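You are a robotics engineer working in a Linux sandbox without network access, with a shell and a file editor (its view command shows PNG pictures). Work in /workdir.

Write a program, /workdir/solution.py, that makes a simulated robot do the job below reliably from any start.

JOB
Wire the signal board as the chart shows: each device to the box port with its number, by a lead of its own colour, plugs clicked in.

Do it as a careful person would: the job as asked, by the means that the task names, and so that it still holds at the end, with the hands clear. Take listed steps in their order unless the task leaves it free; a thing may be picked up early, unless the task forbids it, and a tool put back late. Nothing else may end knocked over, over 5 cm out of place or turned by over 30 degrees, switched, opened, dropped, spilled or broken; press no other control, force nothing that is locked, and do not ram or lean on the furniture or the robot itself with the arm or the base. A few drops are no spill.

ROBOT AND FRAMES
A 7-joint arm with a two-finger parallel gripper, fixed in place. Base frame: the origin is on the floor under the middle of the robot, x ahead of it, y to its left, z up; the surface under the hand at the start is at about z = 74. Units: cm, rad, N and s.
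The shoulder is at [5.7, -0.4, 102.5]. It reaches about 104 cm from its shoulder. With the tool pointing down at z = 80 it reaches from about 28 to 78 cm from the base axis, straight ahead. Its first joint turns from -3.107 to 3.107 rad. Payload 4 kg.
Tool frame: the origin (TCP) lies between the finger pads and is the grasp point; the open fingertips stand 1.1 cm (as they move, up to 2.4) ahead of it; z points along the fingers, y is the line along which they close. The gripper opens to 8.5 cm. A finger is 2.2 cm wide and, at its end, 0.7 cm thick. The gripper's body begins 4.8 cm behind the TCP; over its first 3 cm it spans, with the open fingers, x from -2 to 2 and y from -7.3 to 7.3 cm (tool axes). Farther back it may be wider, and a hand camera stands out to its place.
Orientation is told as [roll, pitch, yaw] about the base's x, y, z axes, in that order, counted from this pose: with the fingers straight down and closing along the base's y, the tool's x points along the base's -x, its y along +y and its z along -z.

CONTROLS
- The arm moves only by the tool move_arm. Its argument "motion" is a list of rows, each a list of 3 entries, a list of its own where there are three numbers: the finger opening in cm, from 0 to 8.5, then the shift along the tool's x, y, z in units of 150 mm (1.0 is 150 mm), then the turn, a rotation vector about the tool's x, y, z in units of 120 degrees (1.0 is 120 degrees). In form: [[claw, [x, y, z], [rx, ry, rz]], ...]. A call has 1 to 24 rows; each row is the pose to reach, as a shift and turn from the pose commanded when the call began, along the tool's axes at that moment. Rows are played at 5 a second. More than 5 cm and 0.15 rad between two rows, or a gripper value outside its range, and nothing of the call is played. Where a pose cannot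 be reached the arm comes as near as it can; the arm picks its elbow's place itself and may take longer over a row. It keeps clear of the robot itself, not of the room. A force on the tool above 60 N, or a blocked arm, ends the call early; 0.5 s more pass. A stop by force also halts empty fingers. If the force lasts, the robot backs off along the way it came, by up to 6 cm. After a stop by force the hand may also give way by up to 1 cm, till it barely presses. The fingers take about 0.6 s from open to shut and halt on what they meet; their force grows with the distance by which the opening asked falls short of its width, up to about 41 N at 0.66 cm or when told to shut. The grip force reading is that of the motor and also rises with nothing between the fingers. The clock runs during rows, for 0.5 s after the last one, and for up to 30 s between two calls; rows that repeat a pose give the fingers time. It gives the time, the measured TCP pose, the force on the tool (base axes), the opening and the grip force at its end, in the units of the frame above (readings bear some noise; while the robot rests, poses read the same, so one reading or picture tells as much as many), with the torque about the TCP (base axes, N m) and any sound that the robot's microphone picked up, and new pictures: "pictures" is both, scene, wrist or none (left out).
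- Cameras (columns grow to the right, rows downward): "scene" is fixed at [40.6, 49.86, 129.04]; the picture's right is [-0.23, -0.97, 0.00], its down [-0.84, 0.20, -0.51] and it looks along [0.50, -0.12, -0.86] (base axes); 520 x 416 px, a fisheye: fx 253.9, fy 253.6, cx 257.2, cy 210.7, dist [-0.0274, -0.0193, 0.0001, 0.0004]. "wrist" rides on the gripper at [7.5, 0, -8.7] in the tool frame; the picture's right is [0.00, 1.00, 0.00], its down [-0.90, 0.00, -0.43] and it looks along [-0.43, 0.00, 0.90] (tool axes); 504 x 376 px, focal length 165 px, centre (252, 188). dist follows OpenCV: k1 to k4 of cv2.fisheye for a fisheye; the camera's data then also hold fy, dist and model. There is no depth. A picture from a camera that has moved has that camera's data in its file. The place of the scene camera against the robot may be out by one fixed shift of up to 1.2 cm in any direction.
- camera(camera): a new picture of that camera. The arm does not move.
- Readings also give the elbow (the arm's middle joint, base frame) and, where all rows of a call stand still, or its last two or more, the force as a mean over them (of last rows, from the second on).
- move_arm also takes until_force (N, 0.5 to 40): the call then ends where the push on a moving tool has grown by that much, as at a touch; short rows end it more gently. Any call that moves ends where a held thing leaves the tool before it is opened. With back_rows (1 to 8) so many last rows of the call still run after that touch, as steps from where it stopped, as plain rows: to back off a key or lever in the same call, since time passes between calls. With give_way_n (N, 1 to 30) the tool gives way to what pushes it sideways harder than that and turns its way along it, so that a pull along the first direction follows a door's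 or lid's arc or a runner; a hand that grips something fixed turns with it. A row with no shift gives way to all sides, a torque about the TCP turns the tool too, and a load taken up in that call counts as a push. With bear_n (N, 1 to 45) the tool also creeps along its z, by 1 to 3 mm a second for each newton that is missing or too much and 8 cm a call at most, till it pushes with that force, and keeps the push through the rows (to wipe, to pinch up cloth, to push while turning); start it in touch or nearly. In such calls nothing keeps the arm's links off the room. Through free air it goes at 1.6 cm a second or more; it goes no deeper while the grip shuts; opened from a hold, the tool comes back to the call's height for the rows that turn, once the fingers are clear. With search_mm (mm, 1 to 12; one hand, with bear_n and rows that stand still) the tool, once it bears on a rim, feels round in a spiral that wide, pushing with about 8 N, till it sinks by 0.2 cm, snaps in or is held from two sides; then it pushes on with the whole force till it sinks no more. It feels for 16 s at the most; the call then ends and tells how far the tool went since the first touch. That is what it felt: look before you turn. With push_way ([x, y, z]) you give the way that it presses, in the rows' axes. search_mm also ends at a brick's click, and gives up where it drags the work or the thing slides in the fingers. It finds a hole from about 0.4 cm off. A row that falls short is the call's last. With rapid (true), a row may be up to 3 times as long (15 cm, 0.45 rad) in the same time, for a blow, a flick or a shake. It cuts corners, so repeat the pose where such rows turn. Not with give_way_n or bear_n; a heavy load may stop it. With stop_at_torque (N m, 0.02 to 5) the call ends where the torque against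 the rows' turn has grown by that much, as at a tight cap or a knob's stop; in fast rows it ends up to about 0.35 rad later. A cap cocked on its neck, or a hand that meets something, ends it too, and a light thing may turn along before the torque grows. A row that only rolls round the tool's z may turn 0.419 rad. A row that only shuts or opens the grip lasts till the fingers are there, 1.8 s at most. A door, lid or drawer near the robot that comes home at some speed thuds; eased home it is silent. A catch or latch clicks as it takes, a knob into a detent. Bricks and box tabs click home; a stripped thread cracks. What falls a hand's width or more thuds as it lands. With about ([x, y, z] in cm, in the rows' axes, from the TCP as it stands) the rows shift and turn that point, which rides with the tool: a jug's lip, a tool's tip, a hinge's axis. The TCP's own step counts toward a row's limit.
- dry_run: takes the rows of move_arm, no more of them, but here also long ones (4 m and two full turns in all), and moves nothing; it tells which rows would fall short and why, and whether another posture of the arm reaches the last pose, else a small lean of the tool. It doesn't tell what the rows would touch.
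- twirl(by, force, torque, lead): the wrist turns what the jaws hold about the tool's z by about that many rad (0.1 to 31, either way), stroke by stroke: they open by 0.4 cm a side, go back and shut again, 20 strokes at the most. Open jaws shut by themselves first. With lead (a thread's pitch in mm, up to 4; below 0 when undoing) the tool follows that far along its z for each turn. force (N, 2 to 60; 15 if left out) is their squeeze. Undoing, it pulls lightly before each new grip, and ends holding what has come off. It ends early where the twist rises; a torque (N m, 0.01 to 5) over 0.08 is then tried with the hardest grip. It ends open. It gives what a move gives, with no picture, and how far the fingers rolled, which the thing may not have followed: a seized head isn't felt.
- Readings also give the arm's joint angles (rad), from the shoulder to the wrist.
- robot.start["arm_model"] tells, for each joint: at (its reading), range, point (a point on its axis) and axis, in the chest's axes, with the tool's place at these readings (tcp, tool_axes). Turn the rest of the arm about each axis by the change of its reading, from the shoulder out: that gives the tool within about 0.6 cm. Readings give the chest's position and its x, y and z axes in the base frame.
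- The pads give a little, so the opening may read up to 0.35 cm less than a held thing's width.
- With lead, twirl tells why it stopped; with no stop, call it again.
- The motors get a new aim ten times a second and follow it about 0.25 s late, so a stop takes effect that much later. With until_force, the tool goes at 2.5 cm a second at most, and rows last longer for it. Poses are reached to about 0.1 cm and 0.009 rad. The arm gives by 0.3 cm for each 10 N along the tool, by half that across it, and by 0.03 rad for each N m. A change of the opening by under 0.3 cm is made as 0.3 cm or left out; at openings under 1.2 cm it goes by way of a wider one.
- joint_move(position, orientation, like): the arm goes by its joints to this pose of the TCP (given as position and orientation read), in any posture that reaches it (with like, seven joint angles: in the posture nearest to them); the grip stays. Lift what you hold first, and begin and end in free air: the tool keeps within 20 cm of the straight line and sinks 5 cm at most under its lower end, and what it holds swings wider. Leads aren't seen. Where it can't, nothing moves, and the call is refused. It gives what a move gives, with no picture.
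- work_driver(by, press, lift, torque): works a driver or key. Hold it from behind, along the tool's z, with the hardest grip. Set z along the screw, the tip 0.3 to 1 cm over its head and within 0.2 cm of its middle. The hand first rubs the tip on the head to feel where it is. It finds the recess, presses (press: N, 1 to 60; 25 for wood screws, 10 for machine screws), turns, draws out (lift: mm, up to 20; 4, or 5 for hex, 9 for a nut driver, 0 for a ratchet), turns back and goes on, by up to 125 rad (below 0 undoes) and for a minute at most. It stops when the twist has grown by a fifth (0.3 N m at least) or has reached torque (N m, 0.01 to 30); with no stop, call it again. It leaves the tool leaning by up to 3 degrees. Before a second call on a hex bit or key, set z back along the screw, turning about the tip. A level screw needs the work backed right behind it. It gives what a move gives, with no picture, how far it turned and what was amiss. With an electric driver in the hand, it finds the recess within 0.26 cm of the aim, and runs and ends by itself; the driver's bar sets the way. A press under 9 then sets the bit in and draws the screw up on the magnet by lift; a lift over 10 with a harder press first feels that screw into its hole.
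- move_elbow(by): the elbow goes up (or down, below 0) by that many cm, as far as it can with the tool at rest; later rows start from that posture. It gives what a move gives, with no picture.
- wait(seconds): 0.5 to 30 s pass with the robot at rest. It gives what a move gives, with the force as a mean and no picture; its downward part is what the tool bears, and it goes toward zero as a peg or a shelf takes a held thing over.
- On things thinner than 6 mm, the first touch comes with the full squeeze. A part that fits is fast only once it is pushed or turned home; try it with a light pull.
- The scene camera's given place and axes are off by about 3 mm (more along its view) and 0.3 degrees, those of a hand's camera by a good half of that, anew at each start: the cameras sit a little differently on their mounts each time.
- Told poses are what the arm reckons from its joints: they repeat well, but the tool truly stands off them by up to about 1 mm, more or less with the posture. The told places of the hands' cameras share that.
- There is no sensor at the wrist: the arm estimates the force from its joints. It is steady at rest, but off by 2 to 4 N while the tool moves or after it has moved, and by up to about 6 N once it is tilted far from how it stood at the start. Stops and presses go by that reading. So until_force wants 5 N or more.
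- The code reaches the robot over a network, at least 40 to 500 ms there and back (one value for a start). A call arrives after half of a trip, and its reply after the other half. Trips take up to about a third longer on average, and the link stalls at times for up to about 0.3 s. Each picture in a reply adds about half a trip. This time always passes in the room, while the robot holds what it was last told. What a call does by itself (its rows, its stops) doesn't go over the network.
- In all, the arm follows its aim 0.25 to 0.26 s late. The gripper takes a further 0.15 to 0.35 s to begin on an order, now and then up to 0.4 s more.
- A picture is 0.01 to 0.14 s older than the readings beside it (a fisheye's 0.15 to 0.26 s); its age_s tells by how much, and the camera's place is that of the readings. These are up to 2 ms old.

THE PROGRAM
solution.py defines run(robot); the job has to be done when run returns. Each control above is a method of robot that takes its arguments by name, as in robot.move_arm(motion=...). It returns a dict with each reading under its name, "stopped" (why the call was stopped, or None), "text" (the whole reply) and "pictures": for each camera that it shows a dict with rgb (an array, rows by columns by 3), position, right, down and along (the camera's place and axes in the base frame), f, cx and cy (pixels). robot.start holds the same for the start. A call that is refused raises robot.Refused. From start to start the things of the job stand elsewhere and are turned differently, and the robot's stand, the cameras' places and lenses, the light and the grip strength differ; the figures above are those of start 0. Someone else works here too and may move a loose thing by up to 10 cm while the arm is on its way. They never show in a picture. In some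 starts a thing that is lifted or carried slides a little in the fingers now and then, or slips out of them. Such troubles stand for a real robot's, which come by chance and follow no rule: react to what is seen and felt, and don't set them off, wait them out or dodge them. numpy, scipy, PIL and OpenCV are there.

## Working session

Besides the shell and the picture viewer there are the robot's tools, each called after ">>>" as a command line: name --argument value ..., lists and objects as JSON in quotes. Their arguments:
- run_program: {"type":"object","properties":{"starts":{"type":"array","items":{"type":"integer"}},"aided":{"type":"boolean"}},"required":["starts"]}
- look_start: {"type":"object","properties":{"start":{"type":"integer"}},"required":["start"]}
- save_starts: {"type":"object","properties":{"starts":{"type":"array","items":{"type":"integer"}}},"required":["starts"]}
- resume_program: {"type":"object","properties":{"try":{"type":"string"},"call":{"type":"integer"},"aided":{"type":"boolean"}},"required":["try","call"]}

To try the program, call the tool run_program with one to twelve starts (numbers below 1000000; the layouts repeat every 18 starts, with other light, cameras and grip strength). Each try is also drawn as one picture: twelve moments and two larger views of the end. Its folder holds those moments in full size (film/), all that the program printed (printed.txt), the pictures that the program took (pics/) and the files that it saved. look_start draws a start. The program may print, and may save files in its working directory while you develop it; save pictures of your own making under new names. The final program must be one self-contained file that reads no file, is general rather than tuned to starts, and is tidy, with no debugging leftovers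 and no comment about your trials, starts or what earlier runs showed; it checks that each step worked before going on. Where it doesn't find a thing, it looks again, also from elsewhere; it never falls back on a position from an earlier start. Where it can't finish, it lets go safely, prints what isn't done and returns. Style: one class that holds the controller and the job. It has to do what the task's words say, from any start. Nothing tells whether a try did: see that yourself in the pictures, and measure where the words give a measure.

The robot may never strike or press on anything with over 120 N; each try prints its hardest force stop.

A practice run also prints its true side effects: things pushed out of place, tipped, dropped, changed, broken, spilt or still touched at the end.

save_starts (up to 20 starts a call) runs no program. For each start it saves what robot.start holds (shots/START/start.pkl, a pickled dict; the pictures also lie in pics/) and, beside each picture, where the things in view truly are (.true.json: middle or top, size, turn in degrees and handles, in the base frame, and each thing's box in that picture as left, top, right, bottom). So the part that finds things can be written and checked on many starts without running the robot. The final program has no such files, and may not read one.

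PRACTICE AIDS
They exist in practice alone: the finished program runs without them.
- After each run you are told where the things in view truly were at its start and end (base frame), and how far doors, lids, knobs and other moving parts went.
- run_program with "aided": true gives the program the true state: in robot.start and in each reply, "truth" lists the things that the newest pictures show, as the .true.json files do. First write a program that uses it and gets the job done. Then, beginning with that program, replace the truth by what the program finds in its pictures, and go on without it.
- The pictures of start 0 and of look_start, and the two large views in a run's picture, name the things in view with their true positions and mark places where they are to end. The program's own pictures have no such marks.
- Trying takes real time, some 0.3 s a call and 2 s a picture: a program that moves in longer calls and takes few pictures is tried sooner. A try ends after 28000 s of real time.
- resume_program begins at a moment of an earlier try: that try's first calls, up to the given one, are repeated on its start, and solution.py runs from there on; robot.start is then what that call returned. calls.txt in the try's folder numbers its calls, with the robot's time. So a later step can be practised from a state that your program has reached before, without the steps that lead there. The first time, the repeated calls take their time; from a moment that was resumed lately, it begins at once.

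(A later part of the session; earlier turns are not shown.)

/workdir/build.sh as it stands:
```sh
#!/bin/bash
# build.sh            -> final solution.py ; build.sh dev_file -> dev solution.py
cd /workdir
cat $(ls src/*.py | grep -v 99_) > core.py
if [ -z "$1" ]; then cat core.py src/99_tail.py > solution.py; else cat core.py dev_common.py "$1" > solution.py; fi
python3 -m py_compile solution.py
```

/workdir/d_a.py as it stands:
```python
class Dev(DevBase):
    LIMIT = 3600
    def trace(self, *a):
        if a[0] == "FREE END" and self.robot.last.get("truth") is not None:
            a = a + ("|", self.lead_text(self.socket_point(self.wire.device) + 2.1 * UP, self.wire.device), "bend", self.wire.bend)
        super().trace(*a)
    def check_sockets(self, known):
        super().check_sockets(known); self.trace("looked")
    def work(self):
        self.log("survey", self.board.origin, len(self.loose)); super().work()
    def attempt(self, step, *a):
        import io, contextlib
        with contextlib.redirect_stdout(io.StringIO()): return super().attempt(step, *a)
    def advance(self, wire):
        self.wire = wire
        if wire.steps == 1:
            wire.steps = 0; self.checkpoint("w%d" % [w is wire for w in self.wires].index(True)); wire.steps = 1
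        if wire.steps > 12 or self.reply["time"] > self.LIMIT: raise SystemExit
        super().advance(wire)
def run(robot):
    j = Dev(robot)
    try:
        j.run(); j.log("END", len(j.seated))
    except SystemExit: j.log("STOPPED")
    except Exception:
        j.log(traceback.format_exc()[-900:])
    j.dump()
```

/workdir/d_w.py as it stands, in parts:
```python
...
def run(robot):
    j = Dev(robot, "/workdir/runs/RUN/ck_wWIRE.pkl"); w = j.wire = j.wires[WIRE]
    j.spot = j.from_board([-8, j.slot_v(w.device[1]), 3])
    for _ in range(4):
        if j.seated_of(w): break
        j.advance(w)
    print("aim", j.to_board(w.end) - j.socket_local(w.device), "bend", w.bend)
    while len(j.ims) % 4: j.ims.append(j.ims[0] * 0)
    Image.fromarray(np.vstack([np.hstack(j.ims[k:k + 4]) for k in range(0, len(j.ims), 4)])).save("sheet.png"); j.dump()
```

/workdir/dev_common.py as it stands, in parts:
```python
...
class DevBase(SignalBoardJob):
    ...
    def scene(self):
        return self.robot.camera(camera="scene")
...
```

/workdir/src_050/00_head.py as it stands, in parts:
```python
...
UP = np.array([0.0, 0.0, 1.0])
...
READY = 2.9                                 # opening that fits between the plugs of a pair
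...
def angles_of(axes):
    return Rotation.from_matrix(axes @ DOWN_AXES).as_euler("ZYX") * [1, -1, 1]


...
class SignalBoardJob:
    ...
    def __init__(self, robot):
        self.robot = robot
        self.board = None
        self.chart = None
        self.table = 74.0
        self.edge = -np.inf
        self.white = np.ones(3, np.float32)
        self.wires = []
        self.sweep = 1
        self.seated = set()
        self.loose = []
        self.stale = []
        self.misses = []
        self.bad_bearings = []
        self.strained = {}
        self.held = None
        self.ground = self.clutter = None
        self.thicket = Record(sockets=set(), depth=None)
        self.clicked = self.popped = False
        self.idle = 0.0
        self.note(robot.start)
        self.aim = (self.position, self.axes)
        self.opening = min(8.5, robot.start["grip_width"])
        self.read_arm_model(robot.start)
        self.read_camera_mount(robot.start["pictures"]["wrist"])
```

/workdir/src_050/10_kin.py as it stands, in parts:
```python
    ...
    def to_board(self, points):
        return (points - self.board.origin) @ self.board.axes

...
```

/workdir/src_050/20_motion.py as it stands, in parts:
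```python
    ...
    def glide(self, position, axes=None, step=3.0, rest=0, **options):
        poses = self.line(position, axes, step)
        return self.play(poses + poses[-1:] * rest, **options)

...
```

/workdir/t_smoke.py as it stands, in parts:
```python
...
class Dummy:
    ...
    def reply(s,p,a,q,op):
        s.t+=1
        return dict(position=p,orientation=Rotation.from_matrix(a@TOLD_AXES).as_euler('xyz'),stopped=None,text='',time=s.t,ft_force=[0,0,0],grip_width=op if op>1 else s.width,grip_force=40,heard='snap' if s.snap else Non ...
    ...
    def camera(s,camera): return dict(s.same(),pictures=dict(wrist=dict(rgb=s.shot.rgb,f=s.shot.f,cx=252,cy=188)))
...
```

```bash
cd /workdir && python3 sm.py 050 30 31 32 34 35 36 37 38 43 51 | cut -c1-520
```

```text
== start 30 
 w0@27/51s pick h+2 d1:1/2 B(-11.8 13 h124 p-25) p0:2/3 SNAG 6.5 True [-4.   1.7 -0.1] #14 SNAG 11.0 True [-2.6  2.1 -1.1] #14 PRESS ('port', 0) #14/5 NOCLICK PRESS ('device', 1) #14/5 NOCLICK 
 w1@118/237s pick h-2 d3:1/2 B(-7.1 -8 h-172 p-42) p1:2/3 
 w2@175/348s pick(crude) e MET !fingers met something beside plug#23 set e set set h-6 d0:1/2 B(-6.4 17 h98 p-25)crude set B(-10.7 20 h116 p-7) p2:1/3 
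 w3@304/601s pick pick h+3 d2:1/2 B(-7.2 8 h126 p-32) p3:2/3 
 w4@383/751s pick h+0 d4:1/2 B(-8.9 17 h150 p-26) e p4:3/3 
 w5@443/875s pick(crude) set h-0 e d6:2(s0.3)/3 B(-8.9 -17 h177 p-27) p5:1/3 
 w6@519/1022s pick h-1 d8:1/2 B(-10.7 -24 h165 p-9) p6:1/3 
 w7@573/1132s pick h+4 d5:1/3 B(-7.2 -9 h142 p-6)crude set B(-9.1 -2 h120 p0) p7:3/8 
 w8@654/1293s pick(crude) set h+0 d7:1/3 e B(-6.9 -9 h-140 p-29)crude set B(-8.3 -14 h-131 p-23) p8:1/3 looked #112 END 18
== start 31 
 w0@26/60s pick h+0 d1:1/3 B(-9.6 4 h162 p-27) p0:1/2 
 w1@77/185s pick(crude) set h+2 d3:2/2 B(-8.9 0 h170 p-34) p1:5/4 
 w2@160/366s pick e MET !fingers met something beside plug#26 h+0 d0:3(s0.31)/2 B(-5.5 10 h-178 p-43)crude set B(-11.1 18 h132 p-23) p2:2/3 
 w3@249/568s pick(crude) set e h+1 d2:9/2 B(-6.7 3 h170 p-14)crude set B(-8.0 10 h115 p-23) p3:5/2 
 w4@360/820s pick h+3 d4:1/2 B(-10.1 -8 h171 p-30) p4:1/2 
 w5@412/943s pick e e h+1 d6:1/2 B(-8.0 -17 h166 p-37) p5:1/2 
 w6@464/1068s pick e h+0 d8:1/3 B(-10.3 -24 h165 p-13) p6:5/2 
 w7@525/1204s pick h-2 d5:1/2 B(-6.6 -10 h173 p-19)crude set B(-10.3 1 h88 p0) p7:1(s1.01)/2 
 w8@600/1388s pick(crude) set h+1 d7:1/4 B(-6.7 -20 h178 p-15) p8:1/2 looked #85 END 18
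== start 32 
 w0@26/56s pick h+1 d1:1/3 B(-12.5 5 h159 p-16) p0:1/3 
 w1@78/168s pick e h+1 d3:1/2 B(-8.2 -3 h166 p-36) SLIP !t tool; commanded pose is now measured one#22 B(-8.1 -4 h170 p-34) p1:1/3 
 w2@149/312s pick h+2 d0:1/2 B(-6.7 12 h149 p-29)crude set B(-8.6 18 h110 p-16) p2:1/2 
 w3@216/458s pick(crude) set h+1 d2:1/2 B(-8.3 5 h150 p-30) p3:1/3 
 w4@285/603s pick h+2 d4:1/3 B(-10.9 11 h-162 p-24) p4:1/2 
 w5@339/719s pick e h+2 d6:3/4 B(-9.0 -16 h161 p-32) p5:1/4 
 w6@400/848s pick h+2 d8:1/3 B(-7.9 -23 h169 p-13) p6:1/3 
 w7@453/960s pick h+1 d5:6/4 B(-7.0 -12 h171 p-41) p7:1/3 
 w8@520/1097s pick e h+0 d7:1/3 B(-6.1 -19 h172 p-19)crude set B(-15.5 -13 h117 p0) p8:1/3 looked #79 END 18
== start 34 
 w0@26/57s pick h-0 d1:1/3 B(-9.9 7 h149 p-24) x p0:1/10 NOCLICK !plug has turned in fingers#14 set e B:none#18 unseen bend -1.0 #18 HEARD pop call 134 h+7 d1:1/3 B:none#21 unseen bend -1.0 #21 HEARD pop call 161 h+4 d1:1/3 B(-7.4 4 h127 p-24) p0:1/2 
 w1@201/422s pick h+1 d3:1/8 B(-7.4 3 h134 p-32) p1:1/3 
 w2@260/551s pick h+0 d0:1/2 B(-7.5 7 h-178 p-37) p2:1/3 
 w3@315/677s pick(crude) set h+1 d2:1/3 B(-8.5 7 h142 p-30) p3:1/3 
 w4@385/832s pick h+1 d4:1/2 B(-9.8 9 h-176 p-31) p4:1/3 
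 w5@439/949s e pick(crude) set h+0 d6:1/2 B(-9.5 -17 h167 p-30) p5:2/3 
 w6@511/1107s pick h+0 d8:1/2 B(-9.3 -8 h-157 p-25) p6:1/3 
 w7@564/1223s pick h+1 d5:1/5 B(-7.4 -16 h169 p-39) p7:2/3 
 w8@623/1344s pick(crude) set h-1 d7:10/2 B(-8.9 -6 h-157 p-29) p8:1/3 looked #87 END 18
== start 35 
 w0@27/54s pick h-1 d1:1/2 B(-9.2 4 h167 p-31) p0:2/3 
 w1@82/171s pick h-0 d3:1/2 B(-7.5 -0 h146 p-29) p1:1/3 
 w2@135/284s pick(crude) set e h+1 d0:1/3 B(-7.0 9 h171 p-40) p2:1/3 
 w3@210/447s pick(crude) e set h+1 d2:1/3 B(-6.5 3 h167 p-24)crude set B(-9.2 10 h120 p-18) p3:1/3 
 w4@295/634s pick h+1 d4:1/3 B(-9.3 4 h-131 p-23) p4:1/3 
 w5@349/748s pick h-0 d6:1/6 B(-6.4 -19 h177 p-18)crude set B(-11.2 -8 h80 p0) MET !fingers met something beside plug#56 B(-11.0 -8 h83 p0)crude e set B(-11.6 -14 h87 p-7) p5:2/8 
 w6@463/990s pick(crude) pick pick(crude) pick set h+0 d8:1/3 B(-10.8 -9 h-165 p-25) p6:2/3 SNAG 0.0 False [-1.6  4.1  0.4] #80 PRESS ('port', 6) #80/5 NOCLICK PRESS ('device', 8) #80/5 NOCLICK 
 w7@586/1233s pick(crude) set set h+0 d5:1/3 B(-8.8 -13 h167 p-34) p7:2/3 SNAG 0.0 False [-1.6  6.5 -0.3] #92 PRESS ('port', 7) #92 HEARD pop call 679/5 NOCLICK EMPTY ('device', 8) #93 looked #98 PRESS ('device', 5) #98/5 NOCLICK B(8.1 -24 h-78 p0)crude set B(-7.3 -17 h-130 p-13)crude set B(-7.0 -12 h-149 p-14)crude set B(-8.0 -7 h-170 p-23) d8:1/3 
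 w8@787/1630s pick(crude) set set h-0 x x x x !plug did not click in#116 set h-4 d7:1/8 e B(-7.3 -10 h-154 p-37) e p8:2/4 looked #136 END 18
== start 36 
 w0@26/54s pick h+0 d1:1/3 B(-9.8 9 h139 p-23) p0:2/3 
 w1@81/173s pick h-1 d3:1/2 B(-6.6 -4 h171 p-41) p1:1/3 
 w2@135/291s pick(crude) e e set set h-2 d0:1/3 B(-7.1 15 h120 p-27) p2:3/3 
 w3@231/491s pick e h+3 d2:1/8 B:none#56 tail(-20 5 -4) HEARD pop call 314 h+4 x d2:1/7 B(-8.4 6 h137 p-15) p3:9/4 
 w4@403/816s pick h+2 d4:1/3 B(-11.2 9 h-166 p-26) p4:1/3 
 w5@458/932s e pick h+2 d6:1/2 B(-10.2 -17 h173 p-28) p5:1/3 
 w6@511/1047s pick h+3 d8:1/2 B(-8.8 -25 h169 p-15) p6:1/3 
 w7@563/1159s pick(crude) set h-0 d5:1/3 B(-8.2 -11 h165 p-34) p7:1/3 
 w8@633/1303s pick(crude) set h-0 d7:1/3 B(-4.9 -19 h-171 p-29)crude set B(-9.2 -12 h132 p-24) p8:2/3 looked #103 END 18
== start 37 
 w0@26/56s pick(crude) set h+0 e d1:1/3 B(-9.0 8 h115 p-15) p0:1/2 
 w1@95/221s pick(crude) e set h+0 d3:1/3 B(-6.7 4 h117 p-30) e p1:1/3 
 w2@173/400s pick h+2 d0:1/4 B(-11.4 7 h-179 p-19) e p2:1/3 
 w3@231/531s pick(crude) set h+1 d2:1/3 B(-7.6 9 h140 p-29) p3:1/2 
 w4@301/690s pick MET !fingers met something beside plug#46 set h+1 d4:1/2 B(-8.2 -8 h173 p-37) p4:2/3 
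 w5@382/865s pick(crude) e e set e h+1 d6:1/3 B(-8.7 -16 h167 p-36) p5:2/6 
 w6@462/1049s pick(crude) drawn h+0 d8:9/10 NOCLICK d8:1/6 B(-6.7 -7 h-165 p-29) p6:3/4 
 w7@577/1286s pick h-0 d5:1/3 B(-8.2 -14 h160 p-46) p7:2/3 
 w8@634/1410s pick(crude) e set e h+1 d7:1/3 B(-8.3 -18 h161 p-15) p8:3/3 looked #94 END 18
== start 38 
 w0@26/55s pick h+0 d1:1/2 B(-9.0 6 h149 p-28) p0:1/2 
 w1@76/168s pick h+1 d3:3/5 B(-7.0 2 h125 p-29) p1:1/3 
 w2@139/307s pick h+1 d0:1/3 B(-5.7 7 h177 p-46)crude set B(-8.9 18 h121 p-25) p2:2/3 
 w3@212/462s pick(crude) set h+1 d2:1/4 B(-8.4 9 h132 p-29) p3:1/2 
 w4@282/615s pick h+0 d4:1/2 e B(-8.6 2 h-155 p-31) e p4:2/3 
 w5@340/736s pick(crude) set h+0 d6:1/2 B(-8.5 -17 h167 p-35) p5:2/3 
 w6@411/886s pick h-0 d8:1/3 B(-13.9 -25 h172 p-8) p6:2/3 SNAG 6.5 True [0.9 2.9 1.4] #58 SNAG 0.0 False [4.2 4.4 2.8] #58 PRESS ('port', 6) #58 HEARD pop call 475/5 NOCLICK EMPTY ('device', 8) #59 looked #64 B:none#66 unseen bend -1.0 #66 HEARD pop call 510 h-5 d8:1/2 B(-9.6 -13 h175 p-12) p6:1(s1.31)/10 NOCLICK p6:3(s1.0)/6 NOCLICK !plug has turned in fingers#69 set B(-1.7 -23 h26 p0) p6:1(s0.3)/3 
 w7@624/1315s pick(crude) set h+0 d5:1/2 B(-8.4 -12 h168 p-36) p7:2/3 
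 w8@694/1461s pick(crude) set h+1 d7:1/2 B(-6.2 -20 h179 p-19) p8:1/3 looked #99 END 18
== start 43 
 w0@26/53s pick(crude) set SLIP !t tool; commanded pose is now measured one#14 h-3 d7:1/3 B(-7.4 -19 h-94 p0)crude set B(-12.5 -14 h-122 p0) p8:1/3 
 w1@132/260s pick pick e h-1 d5:1/3 B(-9.2 -14 h-168 p-25) x p7:1/3 SNAG 6.5 False [-3.8 -6.2 -0.7] #33 PRESS ('port', 7) #33/5 NOCLICK PRESS ('device', 5) #33/5 NOCLICK 
 w2@252/495s pick(crude) set h+0 d8:1/4 B(-7.5 -11 h-149 p-38) p6:2/3 
 w3@327/645s pick(crude) drawn set SLIP !t tool; commanded pose is now measured one#52 h+3 d6:1/2 e B(-7.4 -7 h-145 p-40) p5:1/3 
 w4@442/878s pick(crude) set HEARD thud call 492 SLIP !t tool; commanded pose is now measured one#78 SLIP !t tool; commanded pose is now measured one#83 e h+0 x d4:3/3 B(-8.5 8 h-169 p-33) p4:2/3 
 w5@607/1171s pick(crude) set h+0 d2:1/3 B(-14.1 17 h-170 p-6) p3:2/3 
 w6@682/1323s pick(crude) set set set h+0 d0:1/3 B(-8.8 10 h164 p-42) x p2:1/3 
 w7@808/1557s pick h+0 d3:7/3 B(-8.2 15 h-170 p-40) p1:2/3 
 w8@878/1685s pick h-0 d1:1/3 B(-6.5 7 h153 p-37) p0:1/3 EMPTY ('device', 3) #136 looked #139 e B:none#157 tail(9 -1 17) HEARD pop call 1002 HEARD pop, thud, thud call 1003 SLIP !t tool; commanded pose is now measured one#157 EMPTY ('device', 1) #160 EMPTY ('device', 6) #161 looked #163 e e B:none#181 unseen bend -1.0 #181 MET !fingers met something beside plug#181 B:none#199 unseen bend -1.0 #199 HEARD pop call 1106 HEARD pop, pop call 1107 h?#200 d6:1(s2.83)/4 NOCLICK !plug has turned in fingers#200 HEARD pop cal
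== start 51 
 w0@26/54s pick(crude) set h+1 d1:1/3 B(-9.9 14 h109 p-20) p0:1/3 
 w1@97/215s pick(crude) set set h+8 d3:1/3 B(-6.3 -7 h-162 p-38) p1:1/3 
 w2@185/400s pick HEARD thud call 199 SLIP !t tool; commanded pose is now measured one#32 h-1 d0:1/3 B:none#58 unseen bend -1.0 #58 HEARD pop call 282 h-1 d0:1/3 B(-7.5 20 h98 p-9) !plug slipped out of fingers#61 SLIP B(-7.4 20 h95 p-10) p2:1/5 
 w3@337/686s pick pick(crude) SLIP !plug slipped out of fingers#69 set h+0 d2:1/3 B(-6.3 -2 h178 p-20)crude HEARD thud call 417 SLIP !t tool; commanded pose is now measured one#78 B:none#86 unseen bend -1.0 #86 HEARD pop call 441 h-2 d2:1/3 B(-7.9 6 h168 p-34) p3:1/4 
 w4@483/988s pick(crude) MET !fingers met something beside plug#92 h-2 d4:1/6 B(-6.8 -5 h162 p-27) p4:2/3 
 w5@552/1131s pick(crude) e MET !fingers met something beside plug#102 set h+3 d6:6/4 B(-8.6 -17 h-171 p-33) p5:1/3 
 w6@650/1333s pick(crude) set h+0 d8:1/3 B(-7.6 -23 h157 p-15) p6:2/3 
 w7@723/1491s pick(crude) set set set h+0 e x d5:1/5 B(-6.7 -11 h165 p-43) p7:1/3 
 w8@853/1745s pick(crude) set h+1 d7:1/3 e B(-7.0 -8 h-143 p-30) p8:2/6 looked #159 END 18
```

```bash
cd /workdir && sed -n 455,480p runs/050_start38/calls.txt | cut -c1-250; grep -n -B3 -A8 "SNAG" runs/050_start38/log.txt | cut -c1-200; cat mkw.sh; cat d_q.py; cat mkr.py; ls runs/050_start38 runs/050_start38/film
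```

```text
455 979.6 s move_arm
456 981.0 s move_arm
457 983.0 s move_arm
458 984.1 s move_arm
459 986.7 s move_arm
460 987.5 s move_arm
461 988.8 s move_arm
462 990.3 s move_arm
463 991.6 s move_arm
464 992.6 s move_arm
465 994.3 s move_arm
466 995.8 s move_arm
467 998.6 s move_arm
468 999.8 s move_arm
469 1000.7 s move_arm
470 1001.6 s move_arm
471 1003.8 s move_arm
472 1004.9 s move_arm
473 1005.8 s move_arm
474 1007.2 s move_arm
475 1013.4 s move_arm
476 1014.7 s move_arm
477 1016.1 s move_arm
478 1017.8 s move_arm
479 1019.5 s move_arm
480 1021.0 s move_arm
148-[  967  814] insertion ('port', 6) -100.0 0.56 #58
149-[  987  836] PECKS ('port', 6) -0.02 [-0.01, -0.35] [-0.25  0.  ] 6 #58
150-[  992  842] PUSH True -0.48/6 -0.65/14 -1.07/13 [0.03 0.07] [0.01 0.12] #58
151:[  999  851] SNAG 6.5 True [0.9 2.9 1.4] #58
152:[ 1004  857] SNAG 0.0 False [4.2 4.4 2.8] #58
153-[ 1007  861] PRESS ('port', 6) #58
154-[ 1007  861] insertion ('port', 6) -90.0 0.39 #58
155-[ 1013  865] HEARD pop call 475
156-[ 1018  869] closing #58
157-[ 1020  870] grip 1.53 30.5 [-0.45 -0.05  1.78] [ 0.64 -0.01  0.77] 0 [-89.47 -39.59  -0.52] #58
158-[ 1028  881] PUSH False -1.01/9 -1.02/18 -1.02/20 -1.03/20 -1.03/22 [-0.01 -0.02] [-0.03 -0.02] #58
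159-[ 1044  896] EMPTY ('device', 8) #59
160-[ 1054  905] looked #64
sed "s/RUN/$1/; s/WIRE/$2/g" ${3:-d_w.py} > d_r.py; ./build.sh d_r.py; grep "CHECKPOINT w$2" runs/$1/log.txt
class Dev(DevBase):
    def z(self, sock):
        r = self.scene(); P = self.socket_point(sock)
        s = self.robot.camera(camera="wrist")
        return [t["centre"][2] for x in (r, s) for t in x["truth"] if "plug" in t["name"] and length(np.array(t["centre"]) - P) < 3][:1]
def run(robot):
    j = Dev(robot, "/workdir/runs/RUN/ck_wWIRE.pkl"); w = j.wires[0]; sock = w.device
    b = j.pinch_seated(sock, w, 0); p0 = j.position.copy(); a0 = j.aim[0].copy()
    def show(tag): print(tag, "dz %.2f" % (j.position[2] - p0[2]), "F %.1f" % j.reply["ft_force"][2], j.reply.get("heard"), j.z(sock))
    show("held")
    for top in (0.3, 0.45, 0.6, 0.8):
        j.glide(a0 + top * UP, step=0.1, rest=2); show("pull %.2f" % top)
        j.glide(j.position - 0.03 * UP, step=0.1, rest=2); show("  relax")
        j.glide(a0 - 0.8 * UP, step=0.1, rest=2); show("  push")
        j.glide(a0, step=0.1, rest=2)
    for top in (0.9, 1.0, 1.1, 1.2, 1.3, 1.4):
        j.glide(a0 + top * UP, step=0.1, rest=2); show("pull %.2f" % top)
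# mkr.py run wire [limit]: dev build that resumes from a checkpoint
import sys,subprocess,pickle,glob
d=glob.glob('/workdir/runs/'+sys.argv[1])[0]; ck='%s/ck_w%s.pkl'%(d,sys.argv[2])
s=open('d_a.py').read()
s=s.replace('j = Dev(robot)','Dev.survey = lambda s: None; j = Dev(robot, "%s")'%ck)
if len(sys.argv)>3: s=s.replace('LIMIT = 3600','LIMIT = %s'%sys.argv[3])
open('d_r.py','w').write(s); subprocess.run(['./build.sh','d_r.py'])
import core
print('call',pickle.load(open(ck,'rb'))['n'])
runs/050_start38:
calls.txt
ck_w0.pkl
ck_w1.pkl
ck_w2.pkl
ck_w3.pkl
ck_w4.pkl
ck_w5.pkl
ck_w6.pkl
ck_w7.pkl
ck_w8.pkl
dump.pkl
film
film.png
log.txt
pics
printed.txt
solution.py

runs/050_start38/film:
00_0s.png
01_55s.png
02_105s.png
03_148s.png
04_238s.png
05_375s.png
06_577s.png
07_758s.png
08_938s.png
09_1095s.png
10_1352s.png
11_1618s.png
```

```bash
cd /workdir && cat > d_q.py <<'E'
class Dev(DevBase):
    pass
def run(robot):
    j = Dev(robot, "/workdir/runs/RUN/ck_wWIRE.pkl"); w = j.wires[WIRE]
    j.seated |= {w.device, w.port}; j.aim = (j.position, j.axes); j.opening = READY - 0.5; j.held = None
    position, axes = j.aim
    print(j.to_board(position), np.degrees(angles_of(axes)), j.joints)
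    r = j.scene()
    for t in r["truth"]:
        if "lead" in t["name"]: print(t["name"], np.round(j.to_board(np.array(t["corners"])), 0).tolist())
E
./mkw.sh 050_start38 6 d_q.py
```

```text
[  886  742] CHECKPOINT w6 call 411
```

>>> resume_program --try "050_start38" --call 465 --aided true

```text
start 38: the program ran to its end; ended at 995 s after 1 calls; force stops 0; side effects: sb yellow6 lead is still touched; picture: runs/052_start38/film.png
truly, at the start (base frame, cm): yellow lead middle [62.5, 38.3, 74.3]; yellow plug middle [60.3, 28.5, 74.8], turned 107.0 degrees; yellow plug middle [63.7, 28.3, 74.8], turned 156.0 degrees; blue lead middle [40.4, 38.8, 74.3]; blue plug middle [40.6, 28.8, 74.8], turned 57.0 degrees; blue plug middle [43.9, 29.4, 74.8], turned 162.0 degrees; yellow lead middle [67.5, 42.0, 74.3]; yellow plug middle [67.8, 31.9, 74.8], turned 121.0 degrees; yellow plug middle [71.1, 32.5, 74.8], turned 170.0 degrees; blue lead middle [55.6, 36.5, 74.3]; blue plug middle [53.3, 26.7, 74.8], turned 43.0 degrees; blue plug middle [56.7, 26.5, 74.8], turned 148.0 degrees; red lead middle [37.2, -5.5, 74.3]; red plug middle [36.9, 4.7, 74.8], turned -161.0 degrees; red plug middle [40.2, 4.2, 74.8], turned -34.0 degrees; blue lead middle [62.0, -34.6, 74.3]
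truly, at the end (base frame, cm): yellow lead middle [58.6, 12.3, 85.0]; yellow plug middle [51.2, 10.4, 79.6], turned 144.0 degrees; yellow plug middle [60.3, 6.2, 79.6], turned -53.0 degrees; blue lead middle [56.8, 19.7, 80.6]; blue plug middle [51.3, 14.7, 79.6], turned 94.0 degrees; yellow lead middle [58.7, -1.5, 84.6]; yellow plug middle [51.2, -6.4, 79.6], turned 122.0 degrees; yellow plug middle [60.3, -2.2, 79.6], turned -79.0 degrees; blue lead middle [56.3, 8.6, 84.0]; blue plug middle [51.2, 6.2, 79.6], turned 125.0 degrees; blue plug middle [60.3, 14.6, 79.6], turned -84.0 degrees; red lead middle [55.5, 6.7, 85.0]; red plug middle [51.2, 2.0, 79.6], turned -91.0 degrees; red plug middle [60.3, 2.0, 79.6], turned -138.0 degrees; blue lead middle [62.1, -34.6, 74.3]; yellow lead middle [58.9, -10.9, 81.5]
[ 8.86 -9.95  2.62] [80.31 68.18 -0.11] [-0.89  1.34 -0.56  1.13 -0.51  1.34  2.25]
yellow lead [[9.0, 4.0, 4.0], [11.0, 15.0, 8.0], [9.0, 16.0, 7.0], [0.0, 8.0, 4.0]]
blue lead [[0.0, 13.0, 6.0], [9.0, 17.0, 4.0], [10.0, 20.0, 3.0], [0.0, 13.0, 4.0]]
yellow lead [[0.0, -8.0, 4.0], [12.0, -1.0, 10.0], [11.0, 1.0, 6.0], [0.0, -8.0, 4.0]]
blue lead [[6.0, 3.0, 6.0], [9.0, 13.0, 6.0], [9.0, 13.0, 7.0], [0.0, 4.0, 4.0]]
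red lead [[0.0, 0.0, 4.0], [9.0, 0.0, 4.0], [5.0, 10.0, 7.0], [3.0, 10.0, 8.0]]
blue lead [[10.0, -43.0, -4.0], [13.0, -43.0, -4.0], [13.0, -29.0, -3.0], [9.0, -29.0, -3.0]]
```

View /workdir/runs/052_start38/film.png

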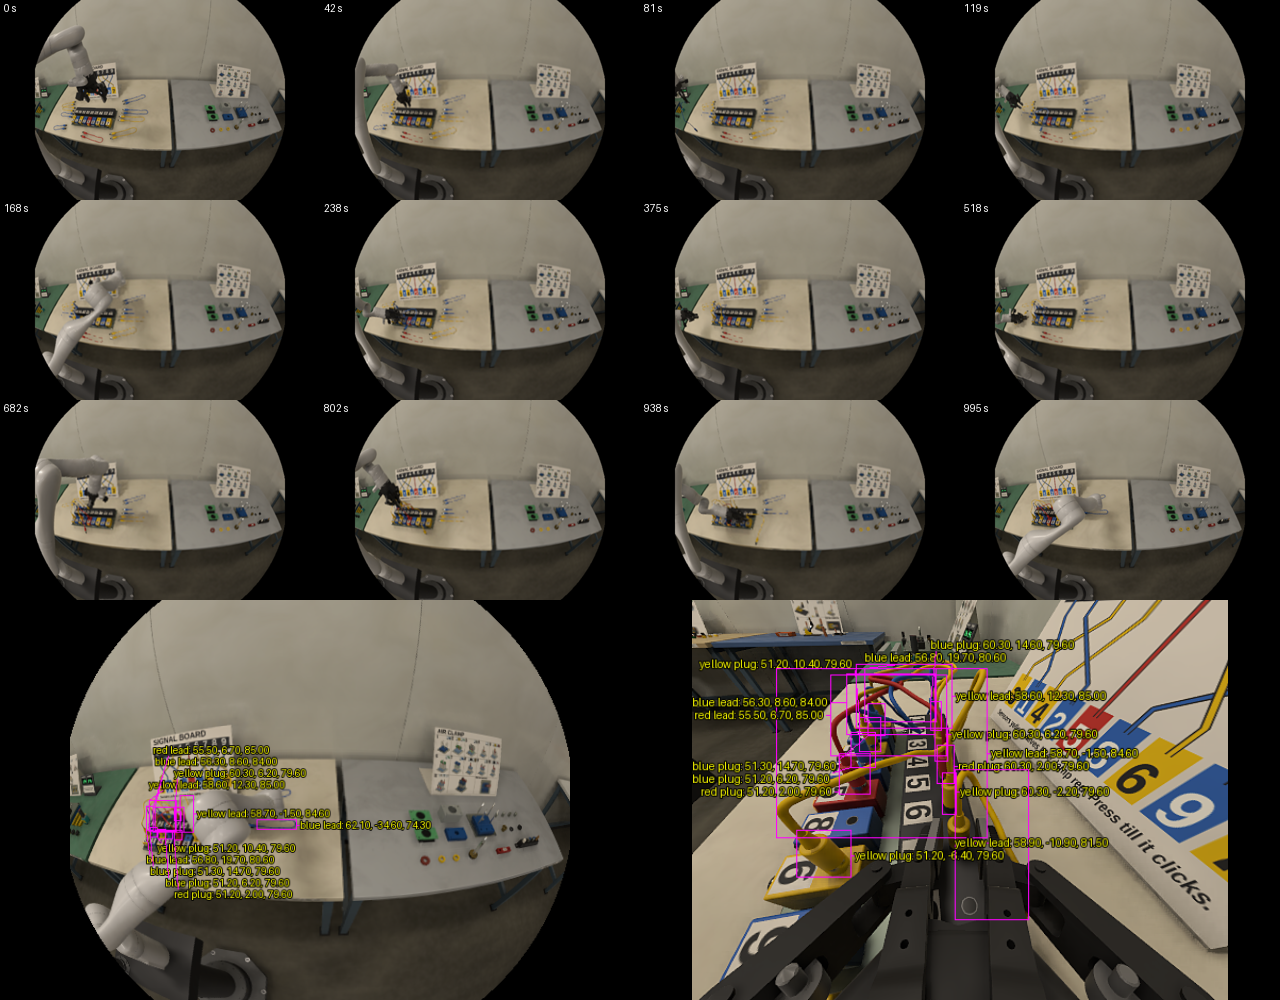

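```bash
cd /workdir && cat > d_q.py <<'E'
class Dev(DevBase):
    def pic(self, tag):
        r = self.robot.camera(camera="wrist")
        self.pics.append(cv2.putText(np.ascontiguousarray(r["pictures"]["wrist"]["rgb"][..., ::-1]), tag, (5, 20), 0, 0.6, (0, 0, 255), 2))
        s = self.scene()
        for t in s["truth"] + r["truth"]:
            if "yellow lead" in t["name"] and self.to_board(np.array(t["centre"]))[1] < -10 and self.to_board(np.array(t["centre"]))[1] > -25: print(tag, np.round(self.to_board(np.array(t["corners"])), 0).tolist(), np.round(self.reply["ft_force"], 1)); break
    def sheet(self):
        p = self.pics + [0 * self.pics[0]] * (-len(self.pics) % 3)
        cv2.imwrite("sheet.png", np.vstack([np.hstack(p[i:i + 3]) for i in range(0, len(p), 3)]))
def run(robot):
    j = Dev(robot, "/workdir/runs/RUN/ck_wWIRE.pkl"); w = j.wires[WIRE]; j.pics = []
    j.seated |= {w.device, w.port}; j.aim = (j.position, j.axes); j.opening = READY - 0.5; j.held = None
    position, axes = j.aim
    back = -axes[:, 2]
    j.pic("0")
    for d in (2, 4, 6, 8, 10):
        ok = j.glide(position + d * back, step=0.4, until_force=6, rest=1); j.pic("back %d %s" % (d, ok))
        if not ok: break
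    j.sheet()
E
./mkw.sh 050_start38 6 d_q.py
```

```text
[  886  742] CHECKPOINT w6 call 411
```

>>> resume_program --try "050_start38" --call 465 --aided true

```text
start 38: the program ran to its end; ended at 1005 s after 14 calls; force stops 0; side effects: sb yellow6 lead is still touched; picture: runs/053_start38/film.png
truly, at the start (base frame, cm): yellow lead middle [62.5, 38.3, 74.3]; yellow plug middle [60.3, 28.5, 74.8], turned 107.0 degrees; yellow plug middle [63.7, 28.3, 74.8], turned 156.0 degrees; blue lead middle [40.4, 38.8, 74.3]; blue plug middle [40.6, 28.8, 74.8], turned 57.0 degrees; blue plug middle [43.9, 29.4, 74.8], turned 162.0 degrees; yellow lead middle [67.5, 42.0, 74.3]; yellow plug middle [67.8, 31.9, 74.8], turned 121.0 degrees; yellow plug middle [71.1, 32.5, 74.8], turned 170.0 degrees; blue lead middle [55.6, 36.5, 74.3]; blue plug middle [53.3, 26.7, 74.8], turned 43.0 degrees; blue plug middle [56.7, 26.5, 74.8], turned 148.0 degrees; red lead middle [37.2, -5.5, 74.3]; red plug middle [36.9, 4.7, 74.8], turned -161.0 degrees; red plug middle [40.2, 4.2, 74.8], turned -34.0 degrees; blue lead middle [62.0, -34.6, 74.3]
truly, at the end (base frame, cm): yellow lead middle [58.6, 12.3, 85.0]; yellow plug middle [51.2, 10.4, 79.6], turned 144.0 degrees; yellow plug middle [60.3, 6.2, 79.6], turned -53.0 degrees; blue lead middle [56.8, 19.7, 80.6]; blue plug middle [51.3, 14.7, 79.6], turned 94.0 degrees; yellow lead middle [58.7, -1.5, 84.6]; yellow plug middle [51.2, -6.4, 79.6], turned 122.0 degrees; yellow plug middle [60.3, -2.2, 79.6], turned -79.0 degrees; blue lead middle [56.3, 8.6, 84.0]; blue plug middle [51.2, 6.2, 79.6], turned 125.0 degrees; blue plug middle [60.3, 14.6, 79.6], turned -84.0 degrees;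 red lead middle [55.5, 6.7, 85.0]; red plug middle [51.2, 2.0, 79.6], turned -91.0 degrees; red plug middle [60.3, 2.0, 79.6], turned -138.0 degrees; blue lead middle [62.1, -34.6, 74.3]; yellow lead middle [57.7, -14.7, 83.4]
0 [[1.0, -17.0, 6.0], [12.0, -12.0, 2.0], [10.0, -7.0, 6.0], [0.0, -17.0, 4.0]] [ 4.7 -1.1  3.2]
back 4 True [[2.0, -20.0, 6.0], [11.0, -15.0, 4.0], [10.0, -7.0, 6.0], [0.0, -18.0, 6.0]] [3.8 2.6 1.1]
back 6 True [[1.0, -22.0, 7.0], [11.0, -15.0, 5.0], [10.0, -8.0, 6.0], [-0.0, -19.0, 6.0]] [ 4.4  3.8 -0.2]
```

```bash
cd /workdir && cat runs/053_start38/printed.txt | head; ls runs/053_start38; sed -n 466,485p runs/053_start38/calls.txt
```

```text
0 [[1.0, -17.0, 6.0], [12.0, -12.0, 2.0], [10.0, -7.0, 6.0], [0.0, -17.0, 4.0]] [ 4.7 -1.1  3.2]
back 4 True [[2.0, -20.0, 6.0], [11.0, -15.0, 4.0], [10.0, -7.0, 6.0], [0.0, -18.0, 6.0]] [3.8 2.6 1.1]
back 6 True [[1.0, -22.0, 7.0], [11.0, -15.0, 5.0], [10.0, -8.0, 6.0], [-0.0, -19.0, 6.0]] [ 4.4  3.8 -0.2]
calls.txt
film
film.png
log.txt
pics
printed.txt
sheet.png
solution.py
466 994.5 s camera
467 994.8 s camera
468 996.7 s move_arm
469 996.9 s camera
470 997.2 s camera
471 999.4 s move_arm
472 999.5 s camera
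473 999.8 s camera
474 1001.7 s move_arm
475 1001.9 s camera
476 1002.2 s camera
477 1004.1 s move_arm
478 1004.3 s camera
479 1004.5 s camera
```

View /workdir/runs/053_start38/sheet.png

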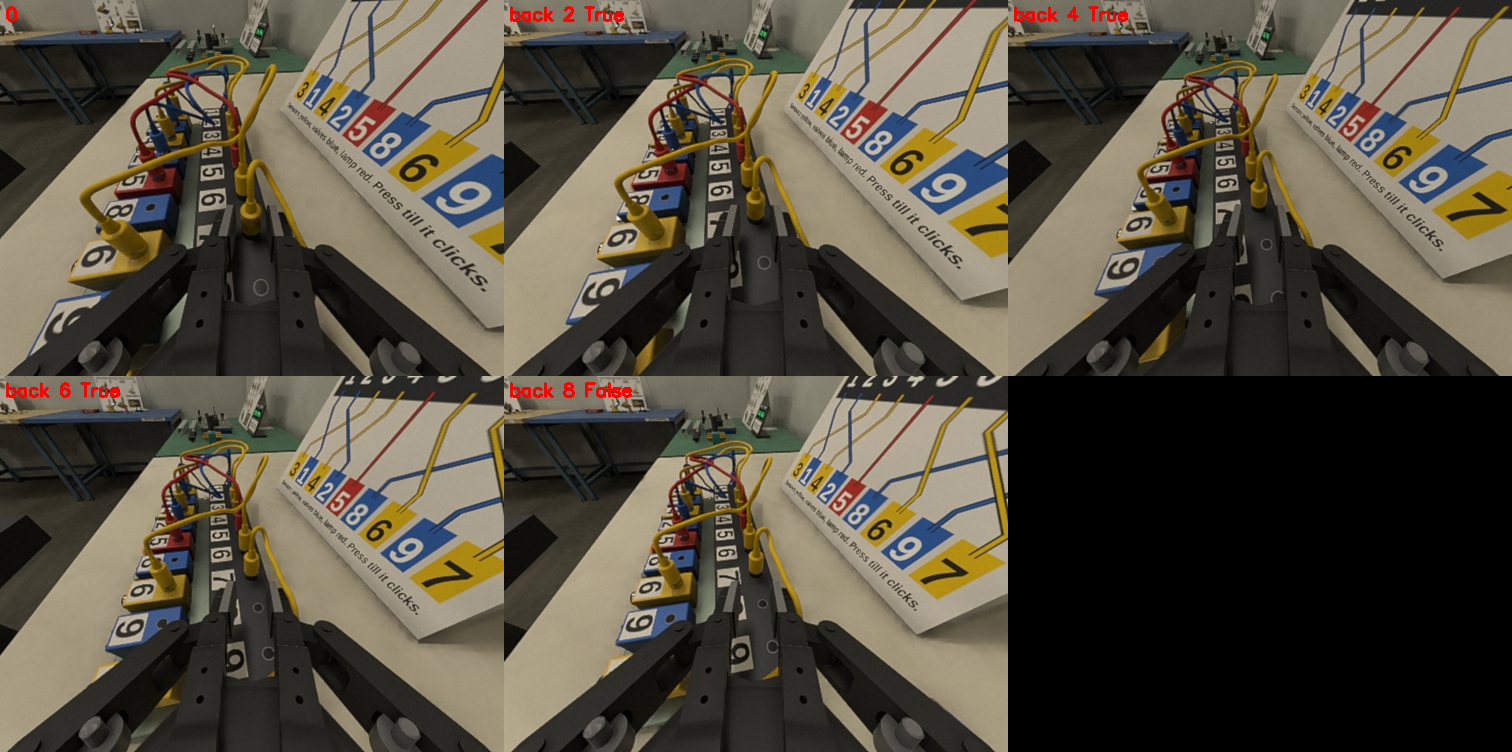

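```bash
cd /workdir && python3 - <<'E'
s=open('d_q.py').read()
i=s.index('    j.pic("0")')
s=s[:i]+'''    clear = position + 3.0 * back
    j.glide(clear, step=1.5); j.pic("clear")
    for d in (3, 6, 9, 12, 15):
        ok = j.glide(clear + d * UP, step=0.4, until_force=6, rest=1); j.pic("up %d %s" % (d, ok)); print(ok, j.reply["ft_force"])
        if not ok: break
    j.sheet()
'''
open('d_q.py','w').write(s)
E
./mkw.sh 050_start38 6 d_q.py
```

```text
[  886  742] CHECKPOINT w6 call 411
```

>>> resume_program --try "050_start38" --call 465 --aided true

```text
start 38: the program ran to its end; ended at 1011 s after 18 calls; force stops 0; side effects: none; picture: runs/054_start38/film.png
truly, at the start (base frame, cm): yellow lead middle [62.5, 38.3, 74.3]; yellow plug middle [60.3, 28.5, 74.8], turned 107.0 degrees; yellow plug middle [63.7, 28.3, 74.8], turned 156.0 degrees; blue lead middle [40.4, 38.8, 74.3]; blue plug middle [40.6, 28.8, 74.8], turned 57.0 degrees; blue plug middle [43.9, 29.4, 74.8], turned 162.0 degrees; yellow lead middle [67.5, 42.0, 74.3]; yellow plug middle [67.8, 31.9, 74.8], turned 121.0 degrees; yellow plug middle [71.1, 32.5, 74.8], turned 170.0 degrees; blue lead middle [55.6, 36.5, 74.3]; blue plug middle [53.3, 26.7, 74.8], turned 43.0 degrees; blue plug middle [56.7, 26.5, 74.8], turned 148.0 degrees; red lead middle [37.2, -5.5, 74.3]; red plug middle [36.9, 4.7, 74.8], turned -161.0 degrees; red plug middle [40.2, 4.2, 74.8], turned -34.0 degrees; blue lead middle [62.0, -34.6, 74.3]
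truly, at the end (base frame, cm): yellow lead middle [58.6, 12.3, 85.0]; yellow plug middle [51.2, 10.4, 79.6], turned 144.0 degrees; yellow plug middle [60.3, 6.2, 79.6], turned -53.0 degrees; blue lead middle [56.8, 19.7, 80.6]; blue plug middle [51.3, 14.7, 79.6], turned 94.0 degrees; blue plug middle [60.3, 18.8, 79.6], turned -41.0 degrees; yellow lead middle [58.7, -1.5, 84.6]; yellow plug middle [60.3, -2.2, 79.6], turned -79.0 degrees; blue lead middle [56.3, 8.6, 84.0]; blue plug middle [51.2, 6.2, 79.6], turned 125.0 degrees; blue plug middle [60.3, 14.6, 79.6], turned -84.0 degrees; red lead middle [55.5, 6.7, 85.0]; red plug middle [51.2, 2.0, 79.6], turned -91.0 degrees; red plug middle [60.3, 2.0, 79.6], turned -138.0 degrees; blue lead middle [62.1, -34.6, 74.3]; yellow lead middle [58.8, -12.0, 82.3]
clear [[3.0, -19.0, 6.0], [12.0, -15.0, 4.0], [10.0, -7.0, 6.0], [0.0, -17.0, 4.0]] [4.6 2.6 1.4]
True [4.7, -0.3, 1.5]
True [4.3, -1.6, 1.1]
up 9 True [[2.0, -17.0, 7.0], [11.0, -15.0, 3.0], [10.0, -7.0, 6.0], [0.0, -17.0, 4.0]] [4.2 0.7 2. ]
True [4.2, 0.7, 2.0]
up 12 True [[2.0, -17.0, 7.0], [11.0, -15.0, 3.0], [10.0, -7.0, 6.0], [0.0, -17.0, 4.0]] [ 4.  -0.2  1. ]
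True [4.0, -0.2, 1.0]
up 15 True [[2.0, -17.0, 7.0], [11.0, -15.0, 3.0], [10.0, -7.0, 6.0], [0.0, -17.0, 4.0]] [ 5.2 -1.   0.2]
True [5.2, -1.0, 0.2]
```

View /workdir/runs/054_start38/sheet.png

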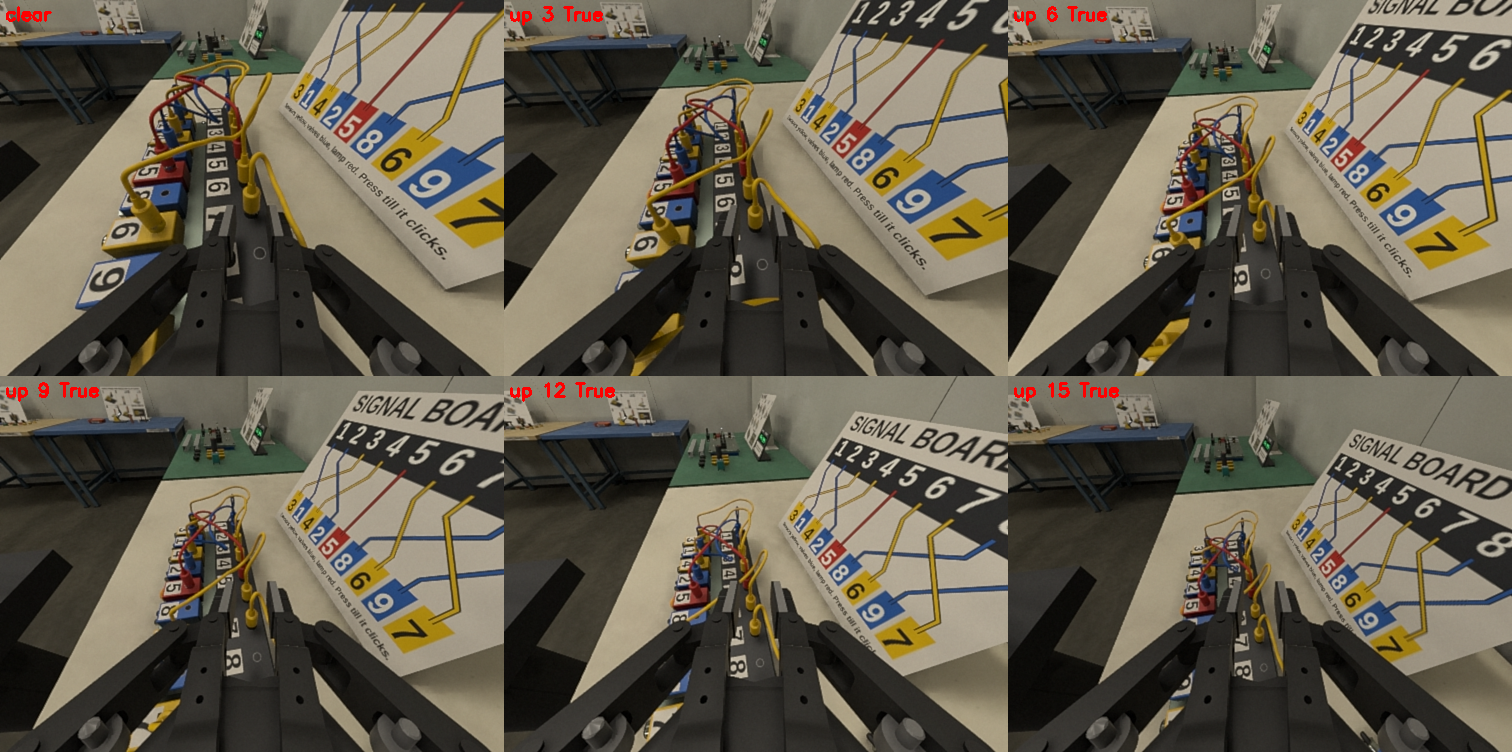

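```bash
cd /workdir && ls runs | tail -40 | tr '\n' ' '; echo; for f in runs/04[0-9]_*/log.txt runs/03[6-9]_*/log.txt; do grep -A1 "PUSH True" $f | grep "HEARD pop" | sed "s|^|$f |"; done; grep -l SNAG runs/04*/log.txt; for r in 050_start30 050_start40; do grep -B3 -A2 "SNAG" runs/$r/log.txt | cut -c1-150; done
```

```text
038_start8 038_start9 039_start10 040_start10 041_start10 042_start8 043_start8 044_start18 044_start19 044_start20 044_start21 044_start22 044_start23 044_start24 044_start25 044_start26 044_start27 044_start28 044_start33 045_start33 046_start20 047_start20 048_start25 049_start25 050_start29 050_start30 050_start31 050_start32 050_start34 050_start35 050_start36 050_start37 050_start38 050_start40 050_start43 050_start51 051_start32 052_start38 053_start38 054_start38 
runs/038_start10/log.txt [  861  692] HEARD pop call 436
runs/038_start7/log.txt [ 2060 1668] HEARD pop call 988
runs/038_start8/log.txt [ 1018  799] HEARD pop call 522
runs/044_start20/log.txt
runs/044_start25/log.txt
runs/044_start28/log.txt
[  129  105] insertion ('port', 0) -90.0 0.16 #14
[  149  129] PECKS ('port', 0) 0.1 [-0.02, -0.3] [-0.25  0.  ] 6 #14
[  154  135] PUSH True -0.51/5 -0.68/14 -1.10/13 [-0.    0.11] [-0.03  0.17] #14
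[  160  143] SNAG 6.5 True [-4.   1.7 -0.1] #14
[  167  152] SNAG 11.0 True [-2.6  2.1 -1.1] #14
[  177  161] PRESS ('port', 0) #14
[  177  161] insertion ('port', 0) -90.0 0.39 #14
[  134  102] insertion ('port', 0) -85.0 0.44 #14
[  151  124] PECKS ('port', 0) 0.12 [-0.34] [0. 0.] 6 #14
[  158  135] PUSH True -0.48/7 -0.69/16 -0.73/18 -1.12/14 [0.05 0.01] [0.05 0.05] #14
[  165  144] SNAG 6.5 True [-5.3  0.4  3.1] #14
[  172  151] SNAG 11.0 True [-5.4 -1.   3.3] #14
[  182  162] PRESS ('port', 0) #14
[  182  162] insertion ('port', 0) -90.0 0.39 #14
```

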